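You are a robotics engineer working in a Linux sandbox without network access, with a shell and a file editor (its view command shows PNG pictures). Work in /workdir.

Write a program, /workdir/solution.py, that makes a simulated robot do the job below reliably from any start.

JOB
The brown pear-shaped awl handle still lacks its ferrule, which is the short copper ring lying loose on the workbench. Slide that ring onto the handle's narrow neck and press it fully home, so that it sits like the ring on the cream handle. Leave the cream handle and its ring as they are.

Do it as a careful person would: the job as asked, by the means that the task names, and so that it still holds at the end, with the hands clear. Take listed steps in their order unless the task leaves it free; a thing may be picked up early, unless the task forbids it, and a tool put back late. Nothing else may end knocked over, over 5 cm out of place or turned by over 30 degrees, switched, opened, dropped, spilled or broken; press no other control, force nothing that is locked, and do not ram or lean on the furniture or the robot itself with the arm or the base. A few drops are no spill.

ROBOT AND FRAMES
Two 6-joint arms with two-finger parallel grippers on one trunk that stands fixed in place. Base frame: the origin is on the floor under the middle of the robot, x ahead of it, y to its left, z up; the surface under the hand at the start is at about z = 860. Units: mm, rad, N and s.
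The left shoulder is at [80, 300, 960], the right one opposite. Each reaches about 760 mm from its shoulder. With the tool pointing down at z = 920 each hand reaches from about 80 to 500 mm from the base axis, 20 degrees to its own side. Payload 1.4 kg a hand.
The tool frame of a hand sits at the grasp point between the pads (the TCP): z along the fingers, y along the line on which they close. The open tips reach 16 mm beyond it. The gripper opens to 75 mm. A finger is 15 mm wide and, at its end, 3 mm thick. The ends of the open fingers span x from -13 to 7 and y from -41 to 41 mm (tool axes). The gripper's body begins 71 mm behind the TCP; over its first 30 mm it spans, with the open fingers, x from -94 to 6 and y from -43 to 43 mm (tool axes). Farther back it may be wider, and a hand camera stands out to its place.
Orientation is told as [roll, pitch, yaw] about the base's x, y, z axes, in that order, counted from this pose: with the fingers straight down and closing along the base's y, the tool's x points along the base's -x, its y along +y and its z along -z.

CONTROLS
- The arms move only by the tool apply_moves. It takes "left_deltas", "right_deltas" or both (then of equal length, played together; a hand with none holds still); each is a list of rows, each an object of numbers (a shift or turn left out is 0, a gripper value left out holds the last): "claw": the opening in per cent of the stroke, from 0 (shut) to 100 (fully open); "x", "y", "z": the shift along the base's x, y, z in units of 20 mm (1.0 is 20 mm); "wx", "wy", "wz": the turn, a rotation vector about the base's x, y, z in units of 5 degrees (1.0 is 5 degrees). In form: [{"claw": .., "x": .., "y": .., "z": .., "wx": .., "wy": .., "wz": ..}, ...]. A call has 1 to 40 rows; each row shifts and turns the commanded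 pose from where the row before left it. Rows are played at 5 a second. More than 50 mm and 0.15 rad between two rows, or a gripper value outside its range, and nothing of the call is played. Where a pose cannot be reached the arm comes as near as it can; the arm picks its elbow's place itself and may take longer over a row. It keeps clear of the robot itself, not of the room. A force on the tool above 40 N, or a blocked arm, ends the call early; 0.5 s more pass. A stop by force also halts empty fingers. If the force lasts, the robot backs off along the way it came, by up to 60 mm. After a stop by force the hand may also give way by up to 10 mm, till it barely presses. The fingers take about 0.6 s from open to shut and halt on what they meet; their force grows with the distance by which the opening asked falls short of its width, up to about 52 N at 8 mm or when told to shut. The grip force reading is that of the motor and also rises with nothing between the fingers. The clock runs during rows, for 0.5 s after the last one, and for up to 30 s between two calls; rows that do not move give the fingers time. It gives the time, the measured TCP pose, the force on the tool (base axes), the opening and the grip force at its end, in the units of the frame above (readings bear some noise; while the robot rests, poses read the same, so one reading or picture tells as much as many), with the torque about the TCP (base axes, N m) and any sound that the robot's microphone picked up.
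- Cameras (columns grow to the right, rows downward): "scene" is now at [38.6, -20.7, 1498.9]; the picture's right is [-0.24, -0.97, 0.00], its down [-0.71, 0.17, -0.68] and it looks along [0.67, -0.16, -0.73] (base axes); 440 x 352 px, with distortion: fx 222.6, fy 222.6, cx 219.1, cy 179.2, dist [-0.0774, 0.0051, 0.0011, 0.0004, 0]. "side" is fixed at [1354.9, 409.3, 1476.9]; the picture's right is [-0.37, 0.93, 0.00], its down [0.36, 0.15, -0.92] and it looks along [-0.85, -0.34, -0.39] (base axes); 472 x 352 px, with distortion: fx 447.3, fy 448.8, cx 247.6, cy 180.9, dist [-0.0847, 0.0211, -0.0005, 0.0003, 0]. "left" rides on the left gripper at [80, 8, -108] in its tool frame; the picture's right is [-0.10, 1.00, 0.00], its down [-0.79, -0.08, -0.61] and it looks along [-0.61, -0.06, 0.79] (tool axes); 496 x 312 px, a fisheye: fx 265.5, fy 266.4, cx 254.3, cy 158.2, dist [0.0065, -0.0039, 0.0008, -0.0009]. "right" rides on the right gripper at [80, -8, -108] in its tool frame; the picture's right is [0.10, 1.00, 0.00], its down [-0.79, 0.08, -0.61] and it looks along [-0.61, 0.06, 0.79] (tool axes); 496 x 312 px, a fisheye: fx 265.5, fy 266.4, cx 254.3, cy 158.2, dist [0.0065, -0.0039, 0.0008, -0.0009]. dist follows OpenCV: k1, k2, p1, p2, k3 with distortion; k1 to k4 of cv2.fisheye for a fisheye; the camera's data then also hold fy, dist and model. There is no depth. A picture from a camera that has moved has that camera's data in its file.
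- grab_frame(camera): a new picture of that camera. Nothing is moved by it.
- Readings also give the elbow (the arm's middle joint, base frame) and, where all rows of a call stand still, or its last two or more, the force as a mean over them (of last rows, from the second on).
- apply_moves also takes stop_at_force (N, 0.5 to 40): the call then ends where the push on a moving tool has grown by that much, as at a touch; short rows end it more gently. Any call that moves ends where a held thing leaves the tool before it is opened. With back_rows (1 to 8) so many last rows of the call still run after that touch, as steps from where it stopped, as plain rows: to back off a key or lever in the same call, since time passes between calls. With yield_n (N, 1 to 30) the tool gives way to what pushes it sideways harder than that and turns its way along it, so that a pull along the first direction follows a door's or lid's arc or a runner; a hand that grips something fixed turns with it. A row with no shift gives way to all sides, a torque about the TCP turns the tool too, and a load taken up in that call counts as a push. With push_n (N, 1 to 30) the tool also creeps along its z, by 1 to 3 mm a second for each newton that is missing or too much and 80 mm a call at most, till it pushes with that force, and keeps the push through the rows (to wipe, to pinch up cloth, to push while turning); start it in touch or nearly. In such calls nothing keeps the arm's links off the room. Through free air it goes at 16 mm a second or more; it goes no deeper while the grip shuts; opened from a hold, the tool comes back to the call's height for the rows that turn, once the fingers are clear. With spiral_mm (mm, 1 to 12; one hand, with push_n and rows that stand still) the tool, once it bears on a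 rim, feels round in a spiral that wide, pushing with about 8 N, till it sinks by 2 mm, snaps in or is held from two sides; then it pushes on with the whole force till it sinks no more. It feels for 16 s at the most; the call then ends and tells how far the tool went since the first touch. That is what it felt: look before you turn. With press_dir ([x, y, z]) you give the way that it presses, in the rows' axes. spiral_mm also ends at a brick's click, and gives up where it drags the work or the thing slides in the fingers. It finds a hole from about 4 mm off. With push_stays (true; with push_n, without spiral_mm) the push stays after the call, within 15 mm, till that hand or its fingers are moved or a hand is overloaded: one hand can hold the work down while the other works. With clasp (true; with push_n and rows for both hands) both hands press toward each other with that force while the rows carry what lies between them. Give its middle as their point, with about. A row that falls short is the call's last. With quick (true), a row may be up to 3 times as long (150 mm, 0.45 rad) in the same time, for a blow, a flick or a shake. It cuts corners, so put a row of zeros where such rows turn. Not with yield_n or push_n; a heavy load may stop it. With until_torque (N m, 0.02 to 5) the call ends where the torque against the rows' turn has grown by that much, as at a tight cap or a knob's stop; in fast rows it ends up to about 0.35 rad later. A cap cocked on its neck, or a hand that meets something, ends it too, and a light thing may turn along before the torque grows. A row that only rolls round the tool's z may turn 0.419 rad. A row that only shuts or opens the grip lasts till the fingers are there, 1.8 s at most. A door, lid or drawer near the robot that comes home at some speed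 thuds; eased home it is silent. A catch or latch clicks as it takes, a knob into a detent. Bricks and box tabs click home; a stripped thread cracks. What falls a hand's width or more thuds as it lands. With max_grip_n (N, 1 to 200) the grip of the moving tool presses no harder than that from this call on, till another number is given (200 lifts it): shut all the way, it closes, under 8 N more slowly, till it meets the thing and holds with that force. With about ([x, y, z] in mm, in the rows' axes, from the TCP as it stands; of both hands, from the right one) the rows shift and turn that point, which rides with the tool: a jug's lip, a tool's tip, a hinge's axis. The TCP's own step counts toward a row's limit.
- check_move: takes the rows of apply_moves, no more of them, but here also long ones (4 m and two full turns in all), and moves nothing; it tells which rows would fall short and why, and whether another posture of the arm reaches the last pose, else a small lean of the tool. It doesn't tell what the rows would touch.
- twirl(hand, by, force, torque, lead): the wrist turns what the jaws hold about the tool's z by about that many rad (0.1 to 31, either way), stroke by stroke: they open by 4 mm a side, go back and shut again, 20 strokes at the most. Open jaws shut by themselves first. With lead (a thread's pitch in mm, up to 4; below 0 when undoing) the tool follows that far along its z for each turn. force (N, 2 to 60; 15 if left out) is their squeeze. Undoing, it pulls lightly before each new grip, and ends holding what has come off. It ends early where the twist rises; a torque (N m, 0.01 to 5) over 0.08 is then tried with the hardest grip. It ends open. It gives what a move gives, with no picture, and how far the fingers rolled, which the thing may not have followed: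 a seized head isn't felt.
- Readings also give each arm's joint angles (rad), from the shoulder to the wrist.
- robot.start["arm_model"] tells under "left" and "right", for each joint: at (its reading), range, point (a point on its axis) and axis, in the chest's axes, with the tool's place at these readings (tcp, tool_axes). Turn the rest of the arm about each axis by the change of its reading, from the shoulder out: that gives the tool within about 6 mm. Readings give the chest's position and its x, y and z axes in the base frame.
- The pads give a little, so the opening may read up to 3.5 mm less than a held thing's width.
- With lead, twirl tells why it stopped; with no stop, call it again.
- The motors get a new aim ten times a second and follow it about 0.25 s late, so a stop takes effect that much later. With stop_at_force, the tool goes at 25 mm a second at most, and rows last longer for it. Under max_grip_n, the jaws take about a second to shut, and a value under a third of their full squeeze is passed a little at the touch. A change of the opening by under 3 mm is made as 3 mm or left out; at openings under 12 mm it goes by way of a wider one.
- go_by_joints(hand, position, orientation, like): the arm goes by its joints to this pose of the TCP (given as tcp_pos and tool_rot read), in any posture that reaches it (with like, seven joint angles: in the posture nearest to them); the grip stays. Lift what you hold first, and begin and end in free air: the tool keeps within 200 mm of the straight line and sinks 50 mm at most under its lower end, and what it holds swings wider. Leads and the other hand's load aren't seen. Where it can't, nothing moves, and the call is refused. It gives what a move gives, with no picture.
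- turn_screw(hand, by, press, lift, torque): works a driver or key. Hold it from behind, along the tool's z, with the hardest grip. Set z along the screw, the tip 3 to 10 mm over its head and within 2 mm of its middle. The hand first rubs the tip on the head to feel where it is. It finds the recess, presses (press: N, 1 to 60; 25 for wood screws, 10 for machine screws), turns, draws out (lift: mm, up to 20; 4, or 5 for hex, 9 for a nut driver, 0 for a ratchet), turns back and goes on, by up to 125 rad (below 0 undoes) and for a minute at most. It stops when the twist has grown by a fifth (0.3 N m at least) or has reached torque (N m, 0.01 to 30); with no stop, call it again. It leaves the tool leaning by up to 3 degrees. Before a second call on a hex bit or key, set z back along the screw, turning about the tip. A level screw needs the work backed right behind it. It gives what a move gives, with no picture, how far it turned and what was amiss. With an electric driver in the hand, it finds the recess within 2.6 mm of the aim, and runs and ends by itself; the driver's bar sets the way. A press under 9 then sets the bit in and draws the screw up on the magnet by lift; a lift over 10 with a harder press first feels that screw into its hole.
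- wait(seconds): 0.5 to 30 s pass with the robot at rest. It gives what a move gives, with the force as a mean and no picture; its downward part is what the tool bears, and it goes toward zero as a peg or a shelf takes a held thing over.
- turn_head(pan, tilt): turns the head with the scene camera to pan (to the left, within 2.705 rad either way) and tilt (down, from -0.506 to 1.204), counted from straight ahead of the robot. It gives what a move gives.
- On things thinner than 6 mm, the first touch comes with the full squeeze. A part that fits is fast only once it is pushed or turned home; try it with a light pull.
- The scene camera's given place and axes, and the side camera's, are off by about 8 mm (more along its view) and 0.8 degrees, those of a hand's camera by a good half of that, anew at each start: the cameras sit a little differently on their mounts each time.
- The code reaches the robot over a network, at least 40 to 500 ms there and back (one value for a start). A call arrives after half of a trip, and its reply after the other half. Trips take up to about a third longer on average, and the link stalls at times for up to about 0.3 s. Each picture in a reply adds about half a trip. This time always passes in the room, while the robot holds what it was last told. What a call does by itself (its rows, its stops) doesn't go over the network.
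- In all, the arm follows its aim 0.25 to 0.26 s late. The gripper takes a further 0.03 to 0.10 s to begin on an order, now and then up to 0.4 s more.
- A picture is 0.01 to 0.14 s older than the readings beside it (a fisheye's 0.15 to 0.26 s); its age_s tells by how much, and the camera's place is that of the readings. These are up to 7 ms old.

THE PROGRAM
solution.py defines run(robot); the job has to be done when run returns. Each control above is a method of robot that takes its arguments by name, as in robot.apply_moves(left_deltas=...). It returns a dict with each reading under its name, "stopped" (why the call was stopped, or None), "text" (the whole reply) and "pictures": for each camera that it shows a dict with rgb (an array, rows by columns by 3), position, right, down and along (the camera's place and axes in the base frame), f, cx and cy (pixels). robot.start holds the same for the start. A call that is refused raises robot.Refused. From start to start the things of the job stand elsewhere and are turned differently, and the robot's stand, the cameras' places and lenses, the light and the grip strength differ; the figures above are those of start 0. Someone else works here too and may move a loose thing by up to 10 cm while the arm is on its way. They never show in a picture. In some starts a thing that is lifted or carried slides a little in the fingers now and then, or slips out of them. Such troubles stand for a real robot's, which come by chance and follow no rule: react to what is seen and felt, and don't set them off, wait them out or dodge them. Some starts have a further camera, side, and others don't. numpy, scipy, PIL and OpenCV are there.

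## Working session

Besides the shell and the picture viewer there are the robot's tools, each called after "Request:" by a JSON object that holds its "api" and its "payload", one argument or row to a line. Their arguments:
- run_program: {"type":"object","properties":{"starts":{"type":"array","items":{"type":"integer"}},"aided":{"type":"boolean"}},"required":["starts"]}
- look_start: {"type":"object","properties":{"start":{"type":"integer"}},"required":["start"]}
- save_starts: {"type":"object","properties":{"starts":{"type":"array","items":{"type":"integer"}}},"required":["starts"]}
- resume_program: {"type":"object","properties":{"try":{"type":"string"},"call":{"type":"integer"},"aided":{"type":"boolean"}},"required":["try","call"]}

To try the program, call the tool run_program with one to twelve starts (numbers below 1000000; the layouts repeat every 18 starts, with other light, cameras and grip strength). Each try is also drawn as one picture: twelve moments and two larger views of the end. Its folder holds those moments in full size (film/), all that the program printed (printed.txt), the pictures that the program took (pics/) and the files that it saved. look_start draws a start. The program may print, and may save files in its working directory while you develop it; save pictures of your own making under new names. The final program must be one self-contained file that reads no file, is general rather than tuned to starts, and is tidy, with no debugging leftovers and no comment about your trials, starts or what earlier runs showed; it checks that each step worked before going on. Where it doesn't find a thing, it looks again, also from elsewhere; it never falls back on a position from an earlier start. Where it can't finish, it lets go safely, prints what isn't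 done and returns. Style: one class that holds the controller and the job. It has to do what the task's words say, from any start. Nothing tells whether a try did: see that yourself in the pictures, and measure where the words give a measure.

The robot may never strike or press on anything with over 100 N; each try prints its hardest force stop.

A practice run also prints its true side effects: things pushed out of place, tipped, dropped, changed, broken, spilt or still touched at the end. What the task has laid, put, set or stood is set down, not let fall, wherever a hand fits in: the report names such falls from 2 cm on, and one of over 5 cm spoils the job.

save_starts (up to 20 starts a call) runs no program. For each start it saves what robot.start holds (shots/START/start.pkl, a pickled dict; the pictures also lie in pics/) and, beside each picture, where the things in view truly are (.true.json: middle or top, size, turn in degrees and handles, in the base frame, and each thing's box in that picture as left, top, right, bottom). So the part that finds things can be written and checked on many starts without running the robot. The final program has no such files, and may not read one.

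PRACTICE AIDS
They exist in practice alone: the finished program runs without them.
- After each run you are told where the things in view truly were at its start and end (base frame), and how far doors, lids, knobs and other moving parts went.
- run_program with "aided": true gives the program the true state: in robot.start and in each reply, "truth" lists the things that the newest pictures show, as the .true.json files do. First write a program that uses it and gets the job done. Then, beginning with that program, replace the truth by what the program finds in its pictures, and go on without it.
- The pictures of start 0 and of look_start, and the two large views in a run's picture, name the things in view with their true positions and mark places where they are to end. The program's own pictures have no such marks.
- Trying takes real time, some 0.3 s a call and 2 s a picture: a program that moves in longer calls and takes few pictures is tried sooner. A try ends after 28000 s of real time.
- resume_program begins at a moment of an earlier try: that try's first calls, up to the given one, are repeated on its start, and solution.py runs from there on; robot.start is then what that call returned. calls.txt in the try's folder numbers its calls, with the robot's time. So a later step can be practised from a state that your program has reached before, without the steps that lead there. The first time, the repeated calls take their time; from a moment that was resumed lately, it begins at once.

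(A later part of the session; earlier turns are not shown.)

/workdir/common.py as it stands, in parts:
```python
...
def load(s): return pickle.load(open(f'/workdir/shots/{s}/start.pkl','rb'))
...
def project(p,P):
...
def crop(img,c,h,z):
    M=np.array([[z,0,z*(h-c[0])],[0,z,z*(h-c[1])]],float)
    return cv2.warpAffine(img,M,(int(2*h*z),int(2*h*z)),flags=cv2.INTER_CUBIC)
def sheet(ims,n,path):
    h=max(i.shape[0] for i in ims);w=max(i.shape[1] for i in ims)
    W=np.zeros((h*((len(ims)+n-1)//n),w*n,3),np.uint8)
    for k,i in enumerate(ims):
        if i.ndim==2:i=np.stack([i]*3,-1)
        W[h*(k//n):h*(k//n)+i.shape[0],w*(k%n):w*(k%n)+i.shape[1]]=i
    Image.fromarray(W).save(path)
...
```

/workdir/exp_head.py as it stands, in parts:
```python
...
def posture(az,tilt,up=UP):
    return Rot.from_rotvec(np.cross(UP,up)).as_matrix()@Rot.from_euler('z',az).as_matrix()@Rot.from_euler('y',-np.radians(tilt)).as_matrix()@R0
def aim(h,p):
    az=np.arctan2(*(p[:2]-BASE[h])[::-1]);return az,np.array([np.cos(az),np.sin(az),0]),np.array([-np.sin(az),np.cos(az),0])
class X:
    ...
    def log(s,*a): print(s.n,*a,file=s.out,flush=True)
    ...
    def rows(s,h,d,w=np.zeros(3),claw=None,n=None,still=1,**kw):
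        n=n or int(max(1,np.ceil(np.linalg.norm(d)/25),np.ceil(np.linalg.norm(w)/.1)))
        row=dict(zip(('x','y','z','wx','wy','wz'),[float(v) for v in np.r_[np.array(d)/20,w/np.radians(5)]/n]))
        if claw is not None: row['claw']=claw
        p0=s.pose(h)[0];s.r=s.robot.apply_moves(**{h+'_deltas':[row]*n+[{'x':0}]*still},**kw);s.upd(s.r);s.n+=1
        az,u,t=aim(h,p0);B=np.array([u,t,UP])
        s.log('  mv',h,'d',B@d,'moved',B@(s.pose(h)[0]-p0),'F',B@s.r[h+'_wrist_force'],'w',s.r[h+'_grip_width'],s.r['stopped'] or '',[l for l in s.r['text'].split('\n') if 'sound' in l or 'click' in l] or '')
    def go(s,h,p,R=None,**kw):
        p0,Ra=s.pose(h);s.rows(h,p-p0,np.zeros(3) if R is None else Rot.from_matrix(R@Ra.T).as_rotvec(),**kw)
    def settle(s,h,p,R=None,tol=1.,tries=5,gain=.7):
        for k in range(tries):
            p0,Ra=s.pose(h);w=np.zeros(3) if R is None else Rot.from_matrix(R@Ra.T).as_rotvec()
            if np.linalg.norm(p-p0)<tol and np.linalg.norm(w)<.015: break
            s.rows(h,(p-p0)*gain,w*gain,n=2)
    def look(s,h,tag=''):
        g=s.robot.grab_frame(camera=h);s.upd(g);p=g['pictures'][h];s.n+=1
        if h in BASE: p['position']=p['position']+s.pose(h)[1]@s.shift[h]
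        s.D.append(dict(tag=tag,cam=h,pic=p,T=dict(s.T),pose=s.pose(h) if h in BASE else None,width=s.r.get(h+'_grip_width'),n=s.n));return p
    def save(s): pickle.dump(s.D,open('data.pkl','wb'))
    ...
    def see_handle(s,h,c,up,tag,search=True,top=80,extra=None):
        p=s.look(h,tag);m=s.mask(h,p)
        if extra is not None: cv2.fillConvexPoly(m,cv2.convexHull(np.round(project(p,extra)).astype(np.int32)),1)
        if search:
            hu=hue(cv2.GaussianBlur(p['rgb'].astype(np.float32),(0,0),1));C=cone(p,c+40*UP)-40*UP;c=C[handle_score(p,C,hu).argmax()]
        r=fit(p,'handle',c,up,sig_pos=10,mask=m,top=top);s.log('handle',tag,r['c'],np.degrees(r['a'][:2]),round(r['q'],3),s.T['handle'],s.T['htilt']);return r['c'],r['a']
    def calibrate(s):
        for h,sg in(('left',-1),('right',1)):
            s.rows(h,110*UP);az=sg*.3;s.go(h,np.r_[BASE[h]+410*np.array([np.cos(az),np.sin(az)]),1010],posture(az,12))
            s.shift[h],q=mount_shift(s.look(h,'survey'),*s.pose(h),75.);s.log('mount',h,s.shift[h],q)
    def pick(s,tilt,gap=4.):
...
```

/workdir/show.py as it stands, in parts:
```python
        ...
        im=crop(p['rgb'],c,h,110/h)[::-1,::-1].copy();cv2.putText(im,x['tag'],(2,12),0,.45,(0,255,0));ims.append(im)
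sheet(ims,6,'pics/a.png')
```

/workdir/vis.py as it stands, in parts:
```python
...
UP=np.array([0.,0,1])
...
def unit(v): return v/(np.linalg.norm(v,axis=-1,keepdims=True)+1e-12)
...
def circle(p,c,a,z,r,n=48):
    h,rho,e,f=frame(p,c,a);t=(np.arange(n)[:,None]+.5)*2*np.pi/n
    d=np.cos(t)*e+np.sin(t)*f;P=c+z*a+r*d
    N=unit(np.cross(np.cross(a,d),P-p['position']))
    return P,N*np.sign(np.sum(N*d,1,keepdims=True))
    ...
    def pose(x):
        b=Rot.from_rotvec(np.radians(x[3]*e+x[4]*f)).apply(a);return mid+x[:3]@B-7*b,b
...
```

```bash
cd /workdir && grep -E "END|stroke" runs/007_start10/log.txt; ls runs/007_start10
```

```text
12 stroke 20 4
14 END 0 [-6.39  0.03  3.7 ] [0.75 1.98 0.1 ] [ 700.  775.    0.  815.  911. 1576.    0.]
16 END 1 [-7.13  2.09  4.1 ] [ 0.32  3.79 -0.7 ] [ 700.  777.    0.  815.  913. 1569.   -2.]
18 END 2 [-6.38  4.07  3.9 ] [-0.17  5.38  0.3 ] [ 703.  768.    0.  829.  904. 1566.   -3.]
20 END 3 [-7.18  5.14  3.5 ] [-0.33  6.43  0.4 ] [ 703.  775.    0.  815.  916. 1560.   -5.]
22 END 4 [-7.38  5.83  3.8 ] [-0.43  6.78  0.5 ] [ 703.  780.    0.  803.  927. 1560.   -5.]
24 END 5 [-6.81  5.88  3.8 ] [1.01 7.39 0.5 ] [ 703.  787.    0.  792.  929. 1557.   -5.]
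26 END 6 [-6.06  6.16  4.4 ] [0.47 7.06 1.4 ] [ 705.  782.    0.  798.  927. 1564.   -7.]
28 END 7 [-6.08  6.44  4.2 ] [0.49 7.56 1.2 ] [ 705.  792.    0.  777.  942. 1560.   -9.]
30 END 8 [-6.03  6.66  4.5 ] [0.19 7.82 1.2 ] [ 705.  791.    0.  778.  941. 1562.   -9.]
32 END 9 [-5.9   6.81  4.7 ] [0.74 8.01 1.2 ] [ 707.  789.    0.  785.  934. 1560.   -9.]
34 END 10 [-5.51  7.27  4.5 ] [0.86 8.3  1.3 ] [ 707.  785.    0.  792.  929. 1564.   -9.]
36 END 11 [-5.    7.88  4.  ] [1.91 9.25 1.  ] [ 709.  794.    0.  777.  937. 1560.   -9.]
36 stroke 20 10
38 END 0 [-5.17  8.29  4.2 ] [0.84 9.37 1.  ] [ 709.  787.    0.  791.  929. 1560.   -7.]
40 END 1 [-5.89  8.37  4.4 ] [1.54 9.43 1.2 ] [ 709.  794.    0.  778.  937. 1562.   -7.]
42 END 2 [-4.7   8.54  4.  ] [-0.03  9.58  1.3 ] [ 709.  792.    0.  777.  944. 1562.   -7.]
44 END 3 [-5.85  8.73  4.5 ] [1.65 9.86 0.7 ] [ 709.  787.    0.  791.  927. 1560.   -9.]
46 END 4 [-5.71  8.74  4.7 ] [ 1.25 10.33  0.8 ] [ 710.  796.    0.  771.  942. 1560.   -9.]
48 END 5 [-4.64  9.54  4.1 ] [ 1.32 10.4   1.1 ] [ 710.  794.    0.  775.  939. 1560.   -9.]
50 END 6 [-5.27  9.42  4.5 ] [ 1.52 10.49  1.1 ] [ 710.  794.    0.  777.  937. 1560.   -9.]
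52 END 7 [-6.14  8.85  4.5 ] [ 2.31 10.49  0.9 ] [ 710.  796.    0.  773.  937. 1560.   -9.]
54 END 8 [-4.24  9.86  4.2 ] [ 2.22 10.69  0.8 ] [ 710.  796.    0.  775.  935. 1560.   -9.]
56 END 9 [-4.65  9.68  4.5 ] [ 1.45 10.55  1.3 ] [ 712.  806.    0.  750.  958. 1562.   -9.]
58 END 10 [-5.25 10.06  4.6 ] [ 2.02 11.38  0.6 ] [ 712.  803.    0.  761.  948. 1562.   -9.]
60 END 11 [-4.22 10.5   3.8 ] [ 2.52 12.14  0.5 ] [ 712.  805.    0.  759.  946. 1559.   -9.]
60 stroke 10 5
62 END 0 [-0.98 11.56  1.9 ] [ 1.32 12.1   0.9 ] [ 714.  801.    0.  761.  949. 1560.   -9.]
64 END 1 [-1.76 11.56  2.2 ] [ 1.25 12.03  0.5 ] [ 714.  803.    0.  761.  951. 1562.   -7.]
66 END 2 [-1.41 11.66  1.8 ] [ 1.05 11.94  0.6 ] [ 714.  798.    0.  770.  944. 1562.   -7.]
68 END 3 [-2.12 11.6   2.1 ] [ 0.61 12.04  0.4 ] [ 714.  798.    0.  768.  948. 1564.   -7.]
70 END 4 [-2.15 12.02  1.5 ] [ 2.46 12.84  0.  ] [ 716.  806.    0.  759.  948. 1560.   -7.]
72 END 5 [-0.8  11.93  1.7 ] [ 1.56 12.55  0.4 ] [ 716.  810.    0.  749.  960. 1562.   -7.]
74 END 6 [-1.14 12.61  1.5 ] [ 1.74 12.92  0.2 ] [ 716.  812.    0.  745.  960. 1562.   -7.]
76 END 7 [-1.13 12.47  1.4 ] [ 1.49 12.62  0.3 ] [ 716.  817.    0.  733.  970. 1562.   -7.]
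78 END 8 [-1.73 12.06  1.8 ] [ 1.95 13.01  0.1 ] [ 716.  819.    0.  733.  970. 1560.   -7.]
80 END 9 [-0.23 12.75  1.1 ] [ 2.17 12.96  0.1 ] [ 716.  812.    0.  745.  960. 1562.   -7.]
82 END 10 [-1.01 12.76  1.7 ] [ 2.34 13.47 -0.2 ] [ 716.  819.    0.  733.  967. 1562.   -5.]
84 END 11 [-0.45 12.81  1.1 ] [ 2.25 13.67  0.1 ] [ 717.  824.    0.  721.  977. 1564.   -5.]
84 stroke 20 2
86 END 0 [-3.63 12.75  3.5 ] [ 1.95 13.01  0.4 ] [ 717.  819.    0.  731.  970. 1567.   -7.]
88 END 1 [-4.09 12.21  3.3 ] [ 1.1  12.94  0.8 ] [ 717.  820.    0.  724.  979. 1567.   -7.]
90 END 2 [-4.52 12.32  4.1 ] [ 1.99 13.37  0.6 ] [ 717.  819.    0.  728.  974. 1569.   -5.]
92 END 3 [-3.7  12.67  3.7 ] [ 1.21 13.37  0.7 ] [ 717.  822.    0.  719.  984. 1569.   -5.]
94 END 4 [-4.21 12.84  4.5 ] [ 0.85 13.41  1.  ] [ 719.  826.    0.  712.  990. 1569.   -5.]
96 END 5 [-4.72 13.01  3.9 ] [ 1.53 13.75  0.6 ] [ 719.  822.    0.  721.  983. 1571.   -5.]
98 END 6 [-3.48 13.4   3.6 ] [ 2.73 14.71 -0.7 ] [ 719.  833.    0.  707.  986. 1567.   -5.]
100 END 7 [-2.4  14.06  2.8 ] [ 2.66 14.63 -0.1 ] [ 719.  841.    0.  689.  998. 1567.   -7.]
102 END 8 [-3.51 13.82  2.7 ] [ 2.9  15.22 -0.9 ] [ 719.  840.    0.  695.  995. 1566.   -7.]
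104 END 9 [-2.96 14.01  2.7 ] [ 2.22 14.88 -0.9 ] [ 721.  843.    0.  686. 1004. 1569.   -7.]
106 END 10 [-3.17 13.92  2.4 ] [ 3.03 15.37 -1.3 ] [ 721.  838.    0.  702.  990. 1567.   -7.]
108 END 11 [-3.75 14.16  2.3 ] [ 3.04 15.23 -1.5 ] [ 723.  836.    0.  705.  986. 1573.   -7.]
calls.txt
film
film.png
log.txt
pics
printed.txt
solution.py
```

```bash
cd /workdir && cat > exp2.py <<'EOF'
def run(robot):
    s=X(robot);s.calibrate();h='right';tilt=20
    np.set_printoptions(precision=2)
    c=np.array([470,-120,860.]);az,u,t=aim(h,c)
    s.go(h,c+100*UP,posture(az,tilt));s.settle(h,c+100*UP,posture(az,tilt))
    B=np.array([u,t,UP]);p0=s.pose(h)[0]
    for V,n in((50*UP,10),(50*UP,25),(50*UP,4),(40*UP-27*u,10),(40*UP-27*u+15*t,10),(40*UP+27*u+15*t,10)):
        s.log('stroke',B@V,n)
        for k in range(9):
            d=np.zeros(3) if k<5 else 1*u if k<7 else 1*t
            s.rows(h,V+d,n=3,still=0);a=s.pose(h)[0];s.rows(h,-V,n=n)
            s.log('END',k,B@(a-p0),B@(s.pose(h)[0]-p0),np.array(s.r['right_joint angles'])*1000)
EOF
cat vis.py exp_head.py exp2.py > solution.py
```

```text
(no output)
```

Request:
{"api": "run_program", "payload": {
  "starts": [10],
  "aided": true
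}}

```text
start 10: the program ran to its end; ended at 283 s after 120 calls; force stops 0; side effects: none; picture: runs/008_start10/film.png
truly, at the start (base frame, mm): walnut awl handle middle [489.0, 62.0, 900.0], turned 56.0 degrees; copper ferrule middle [530.0, -50.0, 867.0], turned -90.0 degrees; caliper slider middle [706.0, -291.0, 864.0], slid to -0.0 (shut 0.0, open 120.0); sliding caliper middle [714.0, -230.0, 863.0], turned 90.0 degrees; half-inch copper pipe middle [765.0, -245.0, 868.0], turned -89.0 degrees; speed dial middle [682.0, 544.0, 967.0], turned to 0.0 degrees (shut 0.0, open 270.0); pencil middle [750.0, -80.0, 864.0], turned -5.0 degrees; lathe switch middle [687.0, 592.0, 965.0], turned to -16.0 degrees (shut -16.0, open 16.0); maple blank middle [750.0, 70.0, 880.0], turned 2.0 degrees; steel awl shaft middle [819.0, -220.0, 862.0], turned 0.0 degrees; spindle gouge middle [861.0, 287.0, 877.0], turned -1.0 degrees
truly, at the end (base frame, mm): walnut awl handle middle [489.0, 62.0, 900.0], turned 56.0 degrees; copper ferrule middle [530.0, -50.0, 867.0], turned -90.0 degrees; sliding caliper middle [714.0, -230.0, 863.0], turned 90.0 degrees; pencil middle [750.0, -80.0, 864.0], turned -5.0 degrees; cherry blank middle [755.0, -5.0, 880.0], turned -3.0 degrees; caliper slider middle [706.0, -291.0, 864.0], slid to -0.0 (shut 0.0, open 120.0); half-inch copper pipe middle [765.0, -245.0, 868.0], turned -89.0 degrees; maple blank middle [750.0, 70.0, 880.0], turned 2.0 degrees; steel awl shaft middle [819.0, -220.0, 862.0], turned 0.0 degrees; spindle gouge middle [861.0, 287.0, 877.0], turned -1.0 degrees; steel awl shaft middle [870.0, -220.0, 862.0], turned -175.0 degrees; parting tool middle [861.0, 219.0, 877.0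], turned 1.0 degrees; speed dial middle [682.0, 544.0, 967.0], turned to 0.0 degrees (shut 0.0, open 270.0); round-nose scraper middle [861.0, 151.0, 877.0], turned -2.0 degrees; copper ferrule middle [910.0, -10.0, 933.0], turned -90.0 degrees; maple awl handle middle [910.0, -10.0, 900.0], turned -90.0 degrees
truly, parts that move: caliper slider slides from 0 (shut) to 120 (open) mm: -0 at the start, -0 to -0 on the way, -0 at the end; speed dial turns from 0 (shut) to 270 (open) degrees: 0 at the start, 0 to 0 on the way, 0 at the end; lathe switch turns from -16 (shut) to 16 (open) degrees: -16 at the start, -16 to -16 on the way, -16 at the end
```

```bash
cd /workdir && grep -E "END|stroke" runs/008_start10/log.txt
```

```text
12 stroke [ 0.  0. 50.] 10
14 END 0 [-0.41 -0.69 56.4 ] [0.22 0.01 0.6 ] [ 414.  545.    0. 1197. 1052. 1573.   -2.]
16 END 1 [-2.46 -0.12 60.7 ] [0.44 1.01 0.1 ] [ 415.  546.    0. 1196. 1052. 1573.   -2.]
18 END 2 [-1.62 -0.71 59.4 ] [-0.6   0.37  0.1 ] [ 415.  543.    0. 1201. 1052. 1573.   -2.]
20 END 3 [-1.14  0.39 58.3 ] [0.08 0.18 0.8 ] [ 414.  545.    0. 1194. 1056. 1573.   -2.]
22 END 4 [-1.66 -0.8  59.9 ] [-1.33 -0.29  0.2 ] [ 414.  538.    0. 1208. 1047. 1573.   -2.]
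24 END 5 [-1.8   0.13 60.3 ] [0.38 0.38 0.6 ] [ 415.  546.    0. 1194. 1054. 1573.   -2.]
26 END 6 [-0.38  0.38 59.9 ] [0.97 0.23 0.7 ] [ 415.  550.    0. 1187. 1058. 1573.   -2.]
28 END 7 [ 1.62  0.71 59.2 ] [1.79 0.09 1.2 ] [ 414.  552.    0. 1183. 1058. 1573.   -2.]
30 END 8 [ 1.06 -0.57 58.9 ] [1.83 0.94 1.1 ] [ 415.  553.    0. 1180. 1061. 1573.   -2.]
30 stroke [ 0.  0. 50.] 25
32 END 0 [ 0.9   0.81 60.  ] [1.71 1.65 1.6 ] [ 417.  550.    0. 1183. 1058. 1573.   -2.]
34 END 1 [ 1.12  1.8  57.4 ] [2.15 0.91 1.1 ] [ 417.  555.    0. 1180. 1061. 1573.   -2.]
36 END 2 [ 2.83  0.72 57.  ] [2.2  1.77 2.5 ] [ 417.  552.    0. 1178. 1061. 1573.   -2.]
38 END 3 [ 1.79  0.85 58.6 ] [2.68 1.88 3.5 ] [ 419.  555.    0. 1169. 1066. 1573.    0.]
40 END 4 [ 1.8   1.61 59.8 ] [2.01 1.85 2.5 ] [ 419.  552.    0. 1178. 1061. 1573.    0.]
42 END 5 [ 1.44  1.55 59.2 ] [3.63 1.79 2.9 ] [ 419.  559.    0. 1164. 1068. 1573.    0.]
44 END 6 [ 3.73  1.53 60.6 ] [4.49 2.51 2.4 ] [ 421.  565.    0. 1157. 1072. 1574.    0.]
46 END 7 [ 2.36  2.13 61.9 ] [3.85 2.79 2.7 ] [ 421.  562.    0. 1162. 1070. 1574.    0.]
48 END 8 [ 4.59  2.24 60.4 ] [3.94 3.51 3.3 ] [ 422.  564.    0. 1155. 1073. 1574.    2.]
48 stroke [ 0.  0. 50.] 4
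50 END 0 [ 3.79  2.92 60.6 ] [4.75 3.6  1.4 ] [ 422.  562.    0. 1166. 1063. 1574.    2.]
52 END 1 [ 4.44  3.4  60.4 ] [4.2  3.84 2.4 ] [ 422.  564.    0. 1157. 1072. 1574.    2.]
54 END 2 [ 3.6   3.22 59.3 ] [2.52 3.26 2.6 ] [ 421.  553.    0. 1175. 1063. 1574.    2.]
56 END 3 [ 2.49  2.95 59.4 ] [4.95 3.07 2.3 ] [ 421.  565.    0. 1157. 1070. 1574.    2.]
58 END 4 [ 3.22  2.85 61.3 ] [3.76 3.59 3.4 ] [ 422.  560.    0. 1161. 1070. 1574.    2.]
60 END 5 [ 4.07  2.8  59.7 ] [5.32 2.91 2.1 ] [ 421.  569.    0. 1152. 1072. 1574.    2.]
62 END 6 [ 4.39  1.79 60.  ] [4.78 2.93 3.5 ] [ 421.  565.    0. 1154. 1073. 1574.    2.]
64 END 7 [ 3.18  4.5  62.2 ] [6.15 4.07 2.8 ] [ 424.  572.    0. 1145. 1075. 1574.    3.]
66 END 8 [ 4.38  3.76 58.8 ] [4.82 4.76 2.6 ] [ 426.  565.    0. 1155. 1070. 1576.    5.]
66 stroke [-27.  -0.  40.] 10
68 END 0 [-21.6    4.79  40.4 ] [ 3.64  5.06 11.8 ] [ 426.  546.    0. 1152. 1079. 1576.    5.]
70 END 1 [-17.55   5.3   41.8 ] [ 5.7   6.02 14.8 ] [ 428.  548.    0. 1140. 1080. 1576.    7.]
72 END 2 [-19.48   5.38  40.8 ] [ 5.55  5.43 12.2 ] [ 428.  550.    0. 1145. 1079. 1576.    7.]
74 END 3 [-18.04   5.19  39.7 ] [ 5.66  5.92 10.3 ] [ 428.  560.    0. 1134. 1086. 1576.    7.]
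76 END 4 [-19.17   5.58  43.9 ] [ 5.36  5.73 11.2 ] [ 428.  557.    0. 1138. 1084. 1576.    7.]
78 END 5 [-17.68   5.25  40.9 ] [ 7.74  5.45 11.2 ] [ 426.  565.    0. 1126. 1086. 1576.    7.]
80 END 6 [-15.4    4.47  42.1 ] [ 7.7   6.34 10.1 ] [ 429.  571.    0. 1121. 1091. 1576.    7.]
82 END 7 [-15.54   6.39  42.6 ] [ 9.9   6.14 12.1 ] [ 428.  572.    0. 1112. 1089. 1576.    9.]
84 END 8 [-12.93   6.11  40.5 ] [ 9.22  7.31 12.4 ] [ 431.  569.    0. 1114. 1091. 1576.   10.]
84 stroke [-27.  15.  40.] 10
86 END 0 [-14.46  20.55  41.1 ] [10.75  8.82 13.7 ] [ 436.  569.    0. 1110. 1086. 1587.   21.]
88 END 1 [-14.29  20.69  40.  ] [ 9.85  7.25 10.8 ] [ 433.  578.    0. 1107. 1093. 1587.   17.]
90 END 2 [-13.62  22.47  40.5 ] [11.19  8.08 14.8 ] [ 435.  571.    0. 1105. 1089. 1587.   19.]
92 END 3 [-13.62  20.72  39.4 ] [12.05  8.04 12.7 ] [ 435.  576.    0. 1103. 1089. 1587.   19.]
94 END 4 [-14.21  20.87  40.8 ] [10.95  8.52 11.3 ] [ 436.  578.    0. 1107. 1089. 1587.   19.]
96 END 5 [-12.04  22.32  40.  ] [12.33  7.69 12.4 ] [ 435.  579.    0. 1100. 1089. 1587.   17.]
98 END 6 [-11.7   20.86  38.8 ] [12.12  7.46  8.9 ] [ 433.  590.    0. 1093. 1096. 1587.   17.]
100 END 7 [-9.31 20.58 39.8 ] [13.55  7.48 12.1 ] [ 435.  586.    0. 1087. 1094. 1587.   17.]
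102 END 8 [-12.79  21.12  41.1 ] [12.63  9.86  8.8 ] [ 440.  593.    0. 1089. 1098. 1588.   23.]
102 stroke [27. 15. 40.] 10
104 END 0 [45.09 23.34 56.6 ] [15.25  8.37 -0.1 ] [ 436.  613.    0. 1091. 1086. 1588.   21.]
106 END 1 [42.43 21.78 47.4 ] [14.88  9.52  0.  ] [ 438.  609.    0. 1096. 1082. 1588.   23.]
108 END 2 [41.71 21.88 49.8 ] [14.78  9.78  1.6 ] [ 438.  611.    0. 1087. 1091. 1588.   23.]
110 END 3 [38.67 20.92 46.7 ] [13.69  8.3   0.6 ] [ 436.  604.    0. 1103. 1082. 1588.   21.]
112 END 4 [38.42 22.34 46.9 ] [13.27  8.59  0.5 ] [ 436.  602.    0. 1107. 1080. 1588.   21.]
114 END 5 [40.89 22.24 47.6 ] [13.07  8.13 -0.6 ] [ 435.  602.    0. 1112. 1077. 1587.   21.]
116 END 6 [41.12 20.28 46.3 ] [12.92  7.54  0.3 ] [ 433.  600.    0. 1110. 1079. 1587.   19.]
118 END 7 [39.3  20.86 47.6 ] [13.35  8.01 -0.7 ] [ 435.  602.    0. 1112. 1075. 1587.   19.]
120 END 8 [40.19 21.89 45.3 ] [12.1  10.63  0.2 ] [ 440.  599.    0. 1115. 1077. 1588.   24.]
```

```bash
cd /workdir && cat > exp3.py <<'EOF'
def run(robot):
    s=X(robot);s.calibrate();h='right';tilt=30
    up=s.pick(tilt,5.)
    np.set_printoptions(precision=2)
    c=s.T['handle']-40*UP;az,u,t=aim(h,c);B=np.array([u,t,UP])
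    s.rows(h,85*UP)
    R=posture(az,tilt,up);s.go(h,c+115*UP-45*u-R@s.held,R)
    c,a=s.see_handle(h,c,up,'back');up=a
    def ring():
        pos,R=s.pose(h);return pos+R@s.held,R@s.axis
    def blob():
        b,x=ring();return np.vstack([circle(dict(position=b+[9,0,0]),b,x,z,10.,12)[0] for z in(-1,15)])
    def true(): return s.T['ring']-s.T['handle']-[0,0,47]
    R=posture(az,tilt,up);R=Rot.from_rotvec(np.cross(R@s.axis,up)).as_matrix()@R
    p=c+(80+14)*up-R@s.held;s.go(h,p+3*UP,R);s.settle(h,p,R)
    V=35*UP;d=np.zeros(3);K=[]
    for k in range(40):
        s.rows(h,V+d*[1,1,0],n=2,still=0);s.rows(h,-V+d*[0,0,1],n=6)
        c,a=s.see_handle(h,c,up,f'tap{k}',False,extra=blob());up=unit(2*up+a)
        pos=s.pose(h)[0];K.append(true()-pos);e=pos+np.mean(K[-8:],0)
        s.log('TAP',k,'pos',B@(pos-p),'vis',B@(ring()[0]-c-80*a),'est',B@e,'true',B@true(),s.T['rtilt'],s.T['htilt'],'F',B@s.r[h+'_wrist_force'])
        if true()[2]<-1.5: break
        d=-e*[1,1,0]*(.8 if k<4 else .4)
        if k<3: d[2]=-(e[2]-4)*.8
        if k==3: d[2]=-e[2]-2
        if k>3 and k%6==0: d[2]=-1
    for k in range(8):
        s.rows(h,-3*UP-1.5*u,n=2);s.look(h,f'press{k}')
        s.log('PRESS',k,'pos',B@(s.pose(h)[0]-p),'true',B@true(),s.T['rtilt'],s.T['htilt'],'F',B@s.r[h+'_wrist_force'])
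        if s.T['htilt']>8: break
    s.save()
EOF
cat vis.py exp_head.py exp3.py > solution.py
```

```text
(no output)
```

Request:
{"api": "run_program", "payload": {
  "starts": [7],
  "aided": true
}}

```text
start 7: the program ran to its end; ended at 72 s after 75 calls; force stops 0; side effects: ferrule is still touched; picture: runs/009_start7/film.png
truly, at the start (base frame, mm): walnut awl handle middle [470.0, 42.0, 900.0], turned 167.0 degrees; caliper slider middle [606.0, -291.0, 864.0], slid to -0.0 (shut 0.0, open 120.0); sliding caliper middle [614.0, -230.0, 863.0], turned 90.0 degrees; copper ferrule middle [430.0, -50.0, 867.0], turned -90.0 degrees; half-inch copper pipe middle [665.0, -245.0, 868.0], turned -89.0 degrees; speed dial middle [582.0, 544.0, 967.0], turned to 0.0 degrees (shut 0.0, open 270.0); spindle gouge middle [761.0, 287.0, 877.0], turned -1.0 degrees; pencil middle [650.0, -80.0, 864.0], turned -5.0 degrees; steel awl shaft middle [719.0, -220.0, 862.0], turned 0.0 degrees; maple blank middle [650.0, 70.0, 880.0], turned 2.0 degrees; lathe switch middle [587.0, 592.0, 965.0], turned to -16.0 degrees (shut -16.0, open 16.0); parting tool middle [761.0, 219.0, 877.0], turned 1.0 degrees; roughing gouge middle [761.0, 355.0, 877.0], turned 2.0 degrees; steel awl shaft middle [770.0, -220.0, 862.0], turned -175.0 degrees; cherry blank middle [655.0, -5.0, 880.0], turned -3.0 degrees; round-nose scraper middle [761.0, 151.0, 877.0], turned -2.0 degrees
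truly, at the end (base frame, mm): walnut awl handle middle [469.0, 41.0, 900.0], turned 166.0 degrees; copper ferrule middle [468.0, 40.0, 935.0], turned -83.0 degrees; maple blank middle [650.0, 70.0, 880.0], turned 2.0 degrees; cherry blank middle [655.0, -5.0, 880.0], turned -3.0 degrees; pencil middle [650.0, -80.0, 864.0], turned -5.0 degrees; spindle gouge middle [761.0, 287.0, 877.0], turned -1.0 degrees; sliding caliper middle [614.0, -230.0, 863.0], turned 90.0 degrees; parting tool middle [761.0, 219.0, 877.0], turned 1.0 degrees; round-nose scraper middle [761.0, 151.0, 877.0], turned -2.0 degrees; copper ferrule middle [810.0, -10.0, 933.0], turned -90.0 degrees; maple awl handle middle [810.0, -10.0, 900.0], turned -90.0 degrees; half-inch copper pipe middle [665.0, -245.0, 868.0], turned -89.0 degrees; caliper slider middle [606.0, -291.0, 864.0], slid to -0.0 (shut 0.0, open 120.0); steel awl shaft middle [719.0, -220.0, 862.0], turned 0.0 degrees; speed dial middle [582.0, 544.0, 967.0], turned to 0.0 degrees (shut 0.0, open 270.0); roughing gouge middle [761.0, 355.0, 877.0], turned 2.0 degrees
truly, parts that move: caliper slider slides from 0 (shut) to 120 (open) mm: -0 at the start, -0 to -0 on the way, -0 at the end; speed dial turns from 0 (shut) to 270 (open) degrees: 0 at the start, 0 to 0 on the way, 0 at the end; lathe switch turns from -16 (shut) to 16 (open) degrees: -16 at the start, -16 to -16 on the way, -16 at the end
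```

```bash
cd /workdir && grep -E "TAP|PRESS|held" runs/009_start7/log.txt
```

```text
27 held [ 4.7  0.  21.6] 29.8280857992996
38 TAP 0 pos [  0.69   0.88 -10.4 ] vis [-0.52  2.7   0.11] est [1.15 2.94 0.  ] true [1.15 2.94 0.  ] 1 1 F [ 6.61 -0.82  4.5 ]
41 TAP 1 pos [-0.62  0.41 -9.9 ] vis [-3.22  2.99  0.91] est [-0.2   2.64  0.25] true [-0.25  2.82  0.  ] 2 2 F [13.56  0.02  6.  ]
44 TAP 2 pos [ -0.76  -1.16 -10.4 ] vis [-1.66  2.29  0.69] est [-0.06  1.44 -0.17] true [0.51 2.18 0.  ] 1 0 F [ 7.66 -0.66  2.2 ]
47 TAP 3 pos [ -2.08  -2.28 -10.6 ] vis [-2.42  2.13  0.42] est [-1.26  0.76 -0.27] true [-0.9   2.05  0.  ] 1 0 F [ 0.41  0.96 -0.1 ]
50 TAP 4 pos [  0.43  -2.55 -10.4 ] vis [-1.1   1.84  1.03] est [ 1.39  0.85 -0.06] true [1.92 2.3  0.  ] 1 1 F [9.24 0.62 3.6 ]
53 TAP 5 pos [ -1.53  -2.87 -10.3 ] vis [-2.15  1.16  0.47] est [-0.73  0.66  0.03] true [-1.54  1.28  0.  ] 1 1 F [ 7.18 -0.13  3.4 ]
56 TAP 6 pos [ -0.68  -3.57 -10.3 ] vis [-1.81  0.91  0.54] est [-0.01  0.05  0.03] true [-0.77  0.64  0.  ] 1 1 F [8.14 0.24 2.5 ]
59 TAP 7 pos [ -1.66  -3.8  -16.4 ] vis [-1.24  0.14 -5.69] est [-0.96 -0.08 -6.06] true [-0.77  0.64 -6.  ] 1 0 F [ 9.1  -0.17  1.3 ]
61 PRESS 0 pos [ -3.35  -3.95 -18.3 ] true [-0.77  0.64 -8.  ] 1 2 F [ 7.86 -0.57  1.4 ]
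63 PRESS 1 pos [ -4.26  -4.11 -20.3 ] true [ -2.18   0.51 -11.  ] 1 2 F [ 8.21 -0.46  1.9 ]
65 PRESS 2 pos [ -4.96  -4.17 -22.3 ] true [ -1.41  -0.13 -13.  ] 1 2 F [9.01 0.03 3.  ]
67 PRESS 3 pos [ -5.33  -3.99 -22.5 ] true [ -1.41  -0.13 -13.  ] 0 3 F [7.17 0.79 2.3 ]
69 PRESS 4 pos [ -4.82  -4.16 -23.  ] true [ -1.41  -0.13 -12.  ] 1 2 F [ 6.5  -0.48  3.3 ]
71 PRESS 5 pos [ -4.73  -4.36 -23.4 ] true [ -1.41  -0.13 -12.  ] 1 1 F [6.67 0.04 3.3 ]
73 PRESS 6 pos [ -5.06  -3.82 -23.5 ] true [ -1.41  -0.13 -12.  ] 2 1 F [7.48 0.53 3.8 ]
75 PRESS 7 pos [ -5.32  -4.13 -23.7 ] true [ -1.41  -0.13 -12.  ] 2 2 F [6.93 0.34 3.6 ]
```

```bash
cd /workdir && sed -n 55,64p runs/009_start7/calls.txt | cut -c1-200; cat > exp4.py <<'EOF'
def run(robot):
    s=X(robot);h='right'
    np.set_printoptions(precision=2)
    s.rows(h,np.zeros(3));s.look(h,'a')
    p,R=s.pose(h);az,u,t=aim(h,p);B=np.array([u,t,UP])
    def true(): return s.T['ring']-s.T['handle']-[0,0,47]
    tot=np.zeros(3);W=np.zeros(3)
    for k in range(24):
        pos,Ra=s.pose(h);e=(p-pos)*[1,1,0];w=Rot.from_matrix(R@Ra.T).as_rotvec()
        d=-6*UP-2.5*u+.8*e;tot+=d;W+=w*.8
        s.rows(h,d,w*.8,n=2);s.look(h,f'press{k}')
        s.log('PRESS',k,'cmd',B@tot,B@np.degrees(W),'pos',B@(s.pose(h)[0]-p),'rot',B@np.degrees(Rot.from_matrix(s.pose(h)[1]@R.T).as_rotvec()),'true',B@true(),s.T['rtilt'],s.T['htilt'],'F',B@s.r[h+'_wrist_force'])
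        if s.T['htilt']>10 or s.r['stopped']: break
    s.log(s.r['text'])
    s.save()
EOF
cat vis.py exp_head.py exp4.py > solution.py
```

```text
55 58.2 s apply_moves
56 58.3 s grab_frame
57 59.4 s apply_moves
58 61.3 s apply_moves
59 61.4 s grab_frame
60 62.6 s apply_moves
61 62.7 s grab_frame
62 63.9 s apply_moves
63 63.9 s grab_frame
64 65.1 s apply_moves
```

Request:
{"api": "resume_program", "payload": {
  "try": "009_start7",
  "call": 59,
  "aided": true
}}

```text
start 7: the program ran to its end; ended at 93 s after 50 calls; force stops 0; side effects: ferrule is still touched; picture: runs/010_start7/film.png
truly, at the start (base frame, mm): walnut awl handle middle [470.0, 42.0, 900.0], turned 167.0 degrees; caliper slider middle [606.0, -291.0, 864.0], slid to -0.0 (shut 0.0, open 120.0); sliding caliper middle [614.0, -230.0, 863.0], turned 90.0 degrees; copper ferrule middle [430.0, -50.0, 867.0], turned -90.0 degrees; half-inch copper pipe middle [665.0, -245.0, 868.0], turned -89.0 degrees; speed dial middle [582.0, 544.0, 967.0], turned to 0.0 degrees (shut 0.0, open 270.0); spindle gouge middle [761.0, 287.0, 877.0], turned -1.0 degrees; pencil middle [650.0, -80.0, 864.0], turned -5.0 degrees; steel awl shaft middle [719.0, -220.0, 862.0], turned 0.0 degrees; maple blank middle [650.0, 70.0, 880.0], turned 2.0 degrees; lathe switch middle [587.0, 592.0, 965.0], turned to -16.0 degrees (shut -16.0, open 16.0); parting tool middle [761.0, 219.0, 877.0], turned 1.0 degrees; roughing gouge middle [761.0, 355.0, 877.0], turned 2.0 degrees; steel awl shaft middle [770.0, -220.0, 862.0], turned -175.0 degrees; cherry blank middle [655.0, -5.0, 880.0], turned -3.0 degrees; round-nose scraper middle [761.0, 151.0, 877.0], turned -2.0 degrees
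truly, at the end (base frame, mm): walnut awl handle middle [475.0, 46.0, 900.0], turned 168.0 degrees; copper ferrule middle [476.0, 46.0, 933.0], turned -80.0 degrees; maple blank middle [650.0, 70.0, 880.0], turned 2.0 degrees; cherry blank middle [655.0, -5.0, 880.0], turned -3.0 degrees; pencil middle [650.0, -80.0, 864.0], turned -5.0 degrees; round-nose scraper middle [761.0, 151.0, 877.0], turned -2.0 degrees; spindle gouge middle [761.0, 287.0, 877.0], turned -1.0 degrees; sliding caliper middle [614.0, -230.0, 863.0], turned 90.0 degrees; parting tool middle [761.0, 219.0, 877.0], turned 1.0 degrees; copper ferrule middle [810.0, -10.0, 933.0], turned -90.0 degrees; maple awl handle middle [810.0, -10.0, 900.0], turned -90.0 degrees; half-inch copper pipe middle [665.0, -245.0, 868.0], turned -89.0 degrees; steel awl shaft middle [719.0, -220.0, 862.0], turned 0.0 degrees; caliper slider middle [606.0, -291.0, 864.0], slid to -0.0 (shut 0.0, open 120.0); speed dial middle [582.0, 544.0, 967.0], turned to 0.0 degrees (shut 0.0, open 270.0); roughing gouge middle [761.0, 355.0, 877.0], turned 2.0 degrees
truly, parts that move: caliper slider slides from 0 (shut) to 120 (open) mm: -0 at the start, -0 to -0 on the way, -0 at the end; speed dial turns from 0 (shut) to 270 (open) degrees: 0 at the start, 0 to 0 on the way, 0 at the end; lathe switch turns from -16 (shut) to 16 (open) degrees: -16 at the start, -16 to -16 on the way, -16 at the end
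```

```bash
cd /workdir && grep -vE "  mv" runs/010_start7/log.txt | cut -c1-260; grep -E "click|sound" runs/010_start7/log.txt | head -3; python3 - <<'EOF'
from common import *
D=pickle.load(open('runs/010_start7/data.pkl','rb'));ims=[]
for x in D[::2]:
    p=x['pic'];pos,R=x['pose'];c=project(p,pos+R@[5,0,22]);im=crop(p['rgb'],c,50,2.5)[::-1,::-1].copy();cv2.putText(im,x['tag'],(2,12),0,.45,(0,255,0));ims.append(im)
sheet(ims,5,'pics/a.png')
EOF
```

```text
4 PRESS 0 cmd [-2.5  0.  -6. ] [0. 0. 0.] pos [-2.3  -0.44 -4.6 ] rot [ 0.   -0.34  0.06] true [ -1.41  -0.14 -11.  ] 1 2 F [8.06 1.15 1.9 ]
6 PRESS 1 cmd [ -3.16   0.35 -12.  ] [-0.    0.28 -0.05] pos [-1.09  0.25 -6.2 ] rot [ 0.   -0.97  0.11] true [ -0.63  -0.77 -12.  ] 0 1 F [ 0.27  0.17 -0.5 ]
8 PRESS 2 cmd [ -4.79   0.16 -18.  ] [-0.    1.05 -0.14] pos [-0.41 -0.18 -6.8 ] rot [-0.1  -0.97  0.06] true [ -1.41  -0.14 -12.  ] 0 1 F [-2.58  0.17  0.2 ]
10 PRESS 3 cmd [ -6.96   0.3  -24.  ] [ 0.08  1.83 -0.19] pos [ 0.08 -0.06 -7.1 ] rot [-0.1  -1.26  0.06] true [  0.   0. -13.] 0 0 F [3.3 0.4 2.9]
12 PRESS 4 cmd [ -9.52   0.35 -30.  ] [ 0.16  2.84 -0.24] pos [-0.24 -0.45 -7.4 ] rot [ 0.06 -1.49  0.08] true [  0.   0. -13.] 0 0 F [ 2.42 -0.04  3.3 ]
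14 PRESS 5 cmd [-11.83   0.71 -36.  ] [ 0.11  4.03 -0.31] pos [-0.35  0.68 -7.9 ] rot [ 0.   -1.09  0.11] true [  0.   0. -13.] 0 0 F [-4.46  0.55  1.8 ]
16 PRESS 6 cmd [-14.05   0.17 -42.  ] [ 0.11  4.9  -0.4 ] pos [-0.01  0.14 -8.5 ] rot [ 0.05 -1.49 -0.03] true [  0.   0. -13.] 0 0 F [ 3.76 -0.62  7.6 ]
18 PRESS 7 cmd [-16.54   0.06 -48.  ] [ 0.06  6.1  -0.37] pos [-0.15  0.13 -8.8 ] rot [ 0.05 -1.38 -0.09] true [  0.   0. -13.] 0 0 F [-2.88 -0.36  4.  ]
20 PRESS 8 cmd [-18.91  -0.04 -54.  ] [ 0.02  7.2  -0.3 ] pos [-0.36  0.04 -8.8 ] rot [ 0.05 -1.2  -0.09] true [  0.   0. -13.] 0 0 F [-5.5 -0.4  5.9]
22 PRESS 9 cmd [-21.13  -0.07 -60.  ] [-0.02  8.16 -0.23] pos [-0.23  0.19 -9.  ] rot [ 0.   -1.09 -0.06] true [  0.   0. -13.] 0 0 F [-1.49  0.71  7.8 ]
24 PRESS 10 cmd [-23.44  -0.22 -66.  ] [-0.02  9.03 -0.18] pos [ 0.37 -0.18 -9.4 ] rot [ 0.   -1.09 -0.06] true [  0.   0. -13.] 0 0 F [-6.09  0.46  8.1 ]
26 PRESS 11 cmd [-26.24  -0.08 -72.  ] [-0.02  9.9  -0.14] pos [ 0.7   0.07 -9.7 ] rot [ 0.   -1.38  0.  ] true [  0.63   0.77 -13.  ] 0 0 F [ 1.41  0.78 12.3 ]
28 PRESS 12 cmd [-29.3   -0.14 -78.  ] [-0.03 11.   -0.14] pos [  1.46  -0.42 -10.5 ] rot [ 0.   -1.38 -0.06] true [  0.   0. -13.] 1 1 F [-5.91 -0.59 10.8 ]
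30 PRESS 13 cmd [-32.97   0.2  -84.  ] [-0.03 12.1  -0.09] pos [  1.73  -0.25 -10.9 ] rot [-0.1  -1.49 -0.05] true [  0.77  -0.63 -13.  ] 1 1 F [-5.55 -0.62 11.9 ]
32 PRESS 14 cmd [-36.86   0.4  -90.  ] [ 0.05 13.29 -0.05] pos [  1.9   -0.52 -11.2 ] rot [ 0.   -1.72 -0.06] true [  0.77  -0.63 -13.  ] 0 1 F [ 0.82  0.37 16.5 ]
34 PRESS 15 cmd [-40.88   0.82 -96.  ] [ 0.05 14.67 -0.01] pos [  1.77   0.1  -11.5 ] rot [-0.1  -1.6   0.01] true [  0.   0. -13.] 0 1 F [-4.54  0.62 14.2 ]
36 PRESS 16 cmd [ -44.79    0.74 -102.  ] [ 0.13 15.95 -0.01] pos [  1.92  -0.02 -11.9 ] rot [-0.1  -1.49  0.01] true [  1.41   0.14 -13.  ] 0 1 F [-2.7   0.02 16.9 ]
38 PRESS 17 cmd [ -48.83    0.76 -108.  ] [ 0.21 17.14 -0.02] pos [  2.01  -0.23 -12.3 ] rot [-0.1  -1.72  0.01] true [  1.41   0.14 -13.  ] 0 1 F [-1.79  0.18 18.8 ]
40 PRESS 18 cmd [ -52.94    0.94 -114.  ] [ 0.28 18.52 -0.02] pos [  1.91   0.12 -13.  ] rot [-0.1  -1.26  0.01] true [  0.   0. -13.] 0 1 F [-6.59 -0.16 19.9 ]
42 PRESS 19 cmd [ -56.96    0.85 -120.  ] [ 0.36 19.53 -0.03] pos [  1.25  -0.37 -15.1 ] rot [-0.1  -1.09 -0.05] true [  0.   0. -14.] 1 1 F [-3.57 -0.57 22.6 ]
44 PRESS 20 cmd [ -60.46    1.14 -126.  ] [ 0.44 20.4   0.01] pos [  0.84   0.08 -16.5 ] rot [ 0.   -1.09  0.  ] true [  1.41   0.14 -14.  ] 1 1 F [-1.27 -0.13 23.  ]
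46 PRESS 21 cmd [ -63.63    1.08 -132.  ] [ 0.44 21.27  0.01] pos [  1.52   0.43 -18.5 ] rot [ 0.   -1.32  0.  ] true [  0.   0. -14.] 1 1 F [-1.77 -0.1  25.4 ]
48 PRESS 22 cmd [ -67.35    0.73 -138.  ] [ 0.44 22.32  0.01] pos [  2.04  -0.51 -22.  ] rot [ 0.   -0.86  0.  ] true [  0.77  -0.63 -14.  ] 1 1 F [-2.17  0.35 26.5 ]
50 PRESS 23 cmd [ -71.48    1.14 -144.  ] [ 0.44 23.01  0.01] pos [  2.73  -0.3  -22.7 ] rot [ 0.   -1.38  0.  ] true [  0.77  -0.63 -14.  ] 1 1 F [-3.59  0.36 26.4 ]
50 t: 92.9
left_tcp_pos: [451.5, 178.0, 1015.1]
left_tool_rot: [-0.002, -0.22, -0.297]
left_wrist_force: [-0.5, 1.0, -0.4]
left_moment: [0.03, 0.01, 0.0]
left_grip_width: 75.0
left_finger_force: 0.1
left_joint angles: [0.302, 0.56, 0.0, 0.948, 1.415, 1.571, 0.005]
left_elbow: [212.8, 252.0, 1183.9]
right_tcp_pos: [470.1, 35.8, 931.6]
right_tool_rot: [0.016, -0.471, 0.689]
right_wrist_force: [-3.0, -2.0, 26.4]
right_moment: [0.13, -0.23, -0.02]
right_grip_width: 15.1
right_finger_force: 49.9
right_joint angles: [0.681, 0.798, 0.0, 0.93, 0.942, 1.552, -0.007]
right_elbow: [222.1, -168.9, 1144.9]
right joints allow a turn about the tool's z of: [2.094, -2.094]
chest position: [-0.2, 0.1, 959.9]
chest axes: [[1.0, 0.0, 0.0005], [0.0, 1.0, 0.0001], [-0.0005, -0.0001, 1.0]]
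head pan, tilt: [0.25, 0.972]
```

View /workdir/pics/a.png

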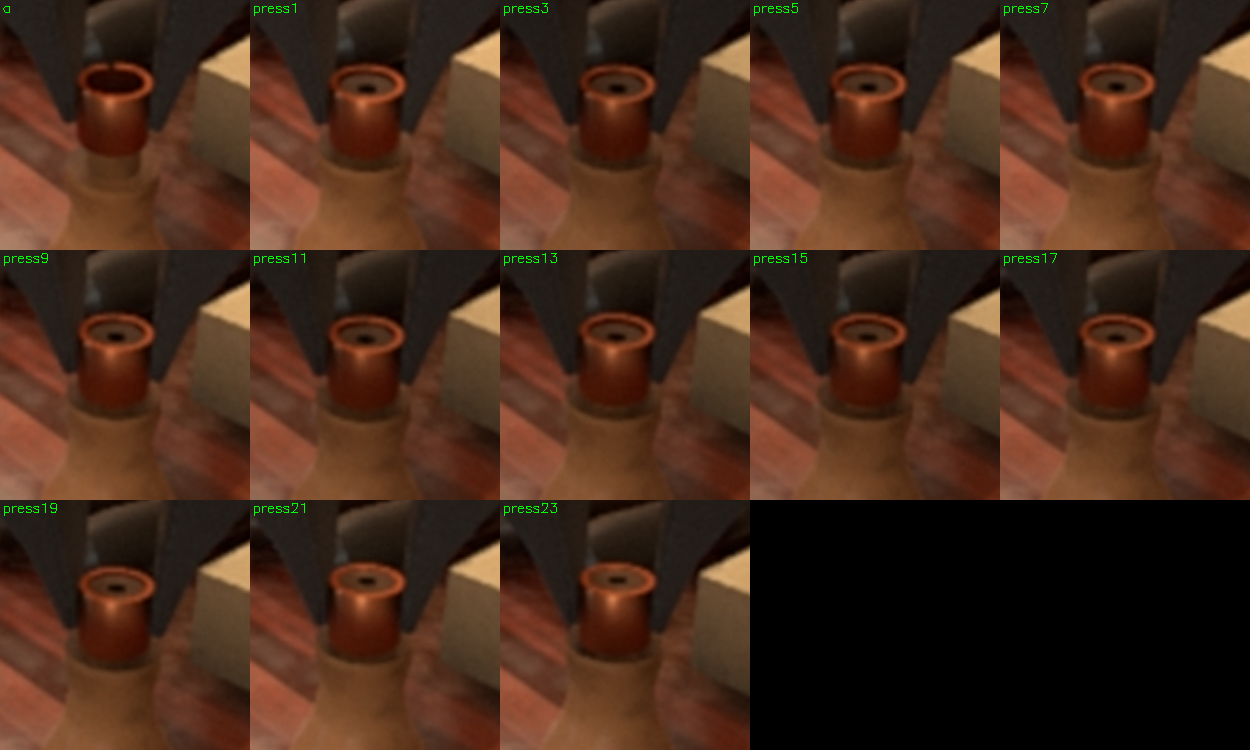

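```bash
cd /workdir && cat > exp5.py <<'EOF'
def run(robot):
    s=X(robot);s.calibrate();h='right';tilt=30
    up=s.pick(tilt,5.)
    np.set_printoptions(precision=2)
    c=s.T['handle']-40*UP;az,u,t=aim(h,c);B=np.array([u,t,UP])
    s.rows(h,85*UP)
    R=posture(az,tilt,up);s.go(h,c+115*UP-45*u-R@s.held,R)
    c,a=s.see_handle(h,c,up,'back');up=a
    def ring():
        pos,R=s.pose(h);return pos+R@s.held,R@s.axis
    def blob():
        b,x=ring();return np.vstack([circle(dict(position=b+[9,0,0]),b,x,z,10.,12)[0] for z in(-1,15)])
    def true(): return s.T['ring']-s.T['handle']-[0,0,47]
    R=posture(az,tilt,up);R=Rot.from_rotvec(np.cross(R@s.axis,up)).as_matrix()@R
    p=c+(80+22)*up-R@s.held;s.go(h,p+3*UP,R);s.settle(h,p,R)
    V=35*UP;d=np.zeros(3);rng=np.random.default_rng(1);aimv=np.zeros(3);cmd=np.zeros(3);E=[];cz=0
    for k in range(70):
        s.rows(h,V+d*[1,1,0],n=3,still=0);s.rows(h,-V+d*[0,0,1],n=6);cmd=cmd+d
        c,a=s.see_handle(h,c,up,f'tap{k}',False,extra=blob());up=unit(2*up+a)
        pos=s.pose(h)[0];e=ring()[0]-c-80*a;v=unit(ring()[0]-s.D[-1]['pic']['position']);e2=e+v*(true()[2]-e[2])/v[2]
        s.log('TAP',k,'pos',B@(pos-p),'vis',B@e,'con',B@e2,'true',B@true(),s.T['handle'],s.T['rtilt'],s.T['htilt'],'F',B@s.r[h+'_wrist_force'])
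        s.D[-1].update(c=c,a=a,ring=ring(),e2=e2,B=B,pos=pos)
        if s.T['htilt']>10: break
        E.append(e2-cmd);aimv=-.45*u+(rng.uniform(-1,1)*u+rng.uniform(-1,1)*t)*1.2*(k>3)
        d=(aimv-np.mean(E[-6:] if k>5 else E[-1:],0)-cmd)*[1,1,0]
        if k<3: d[2]=-(e[2]-4)*.8
        if k==3: d[2]=-e[2]-4
    s.save()
EOF
cat vis.py exp_head.py exp5.py > solution.py
```

```text
(no output)
```

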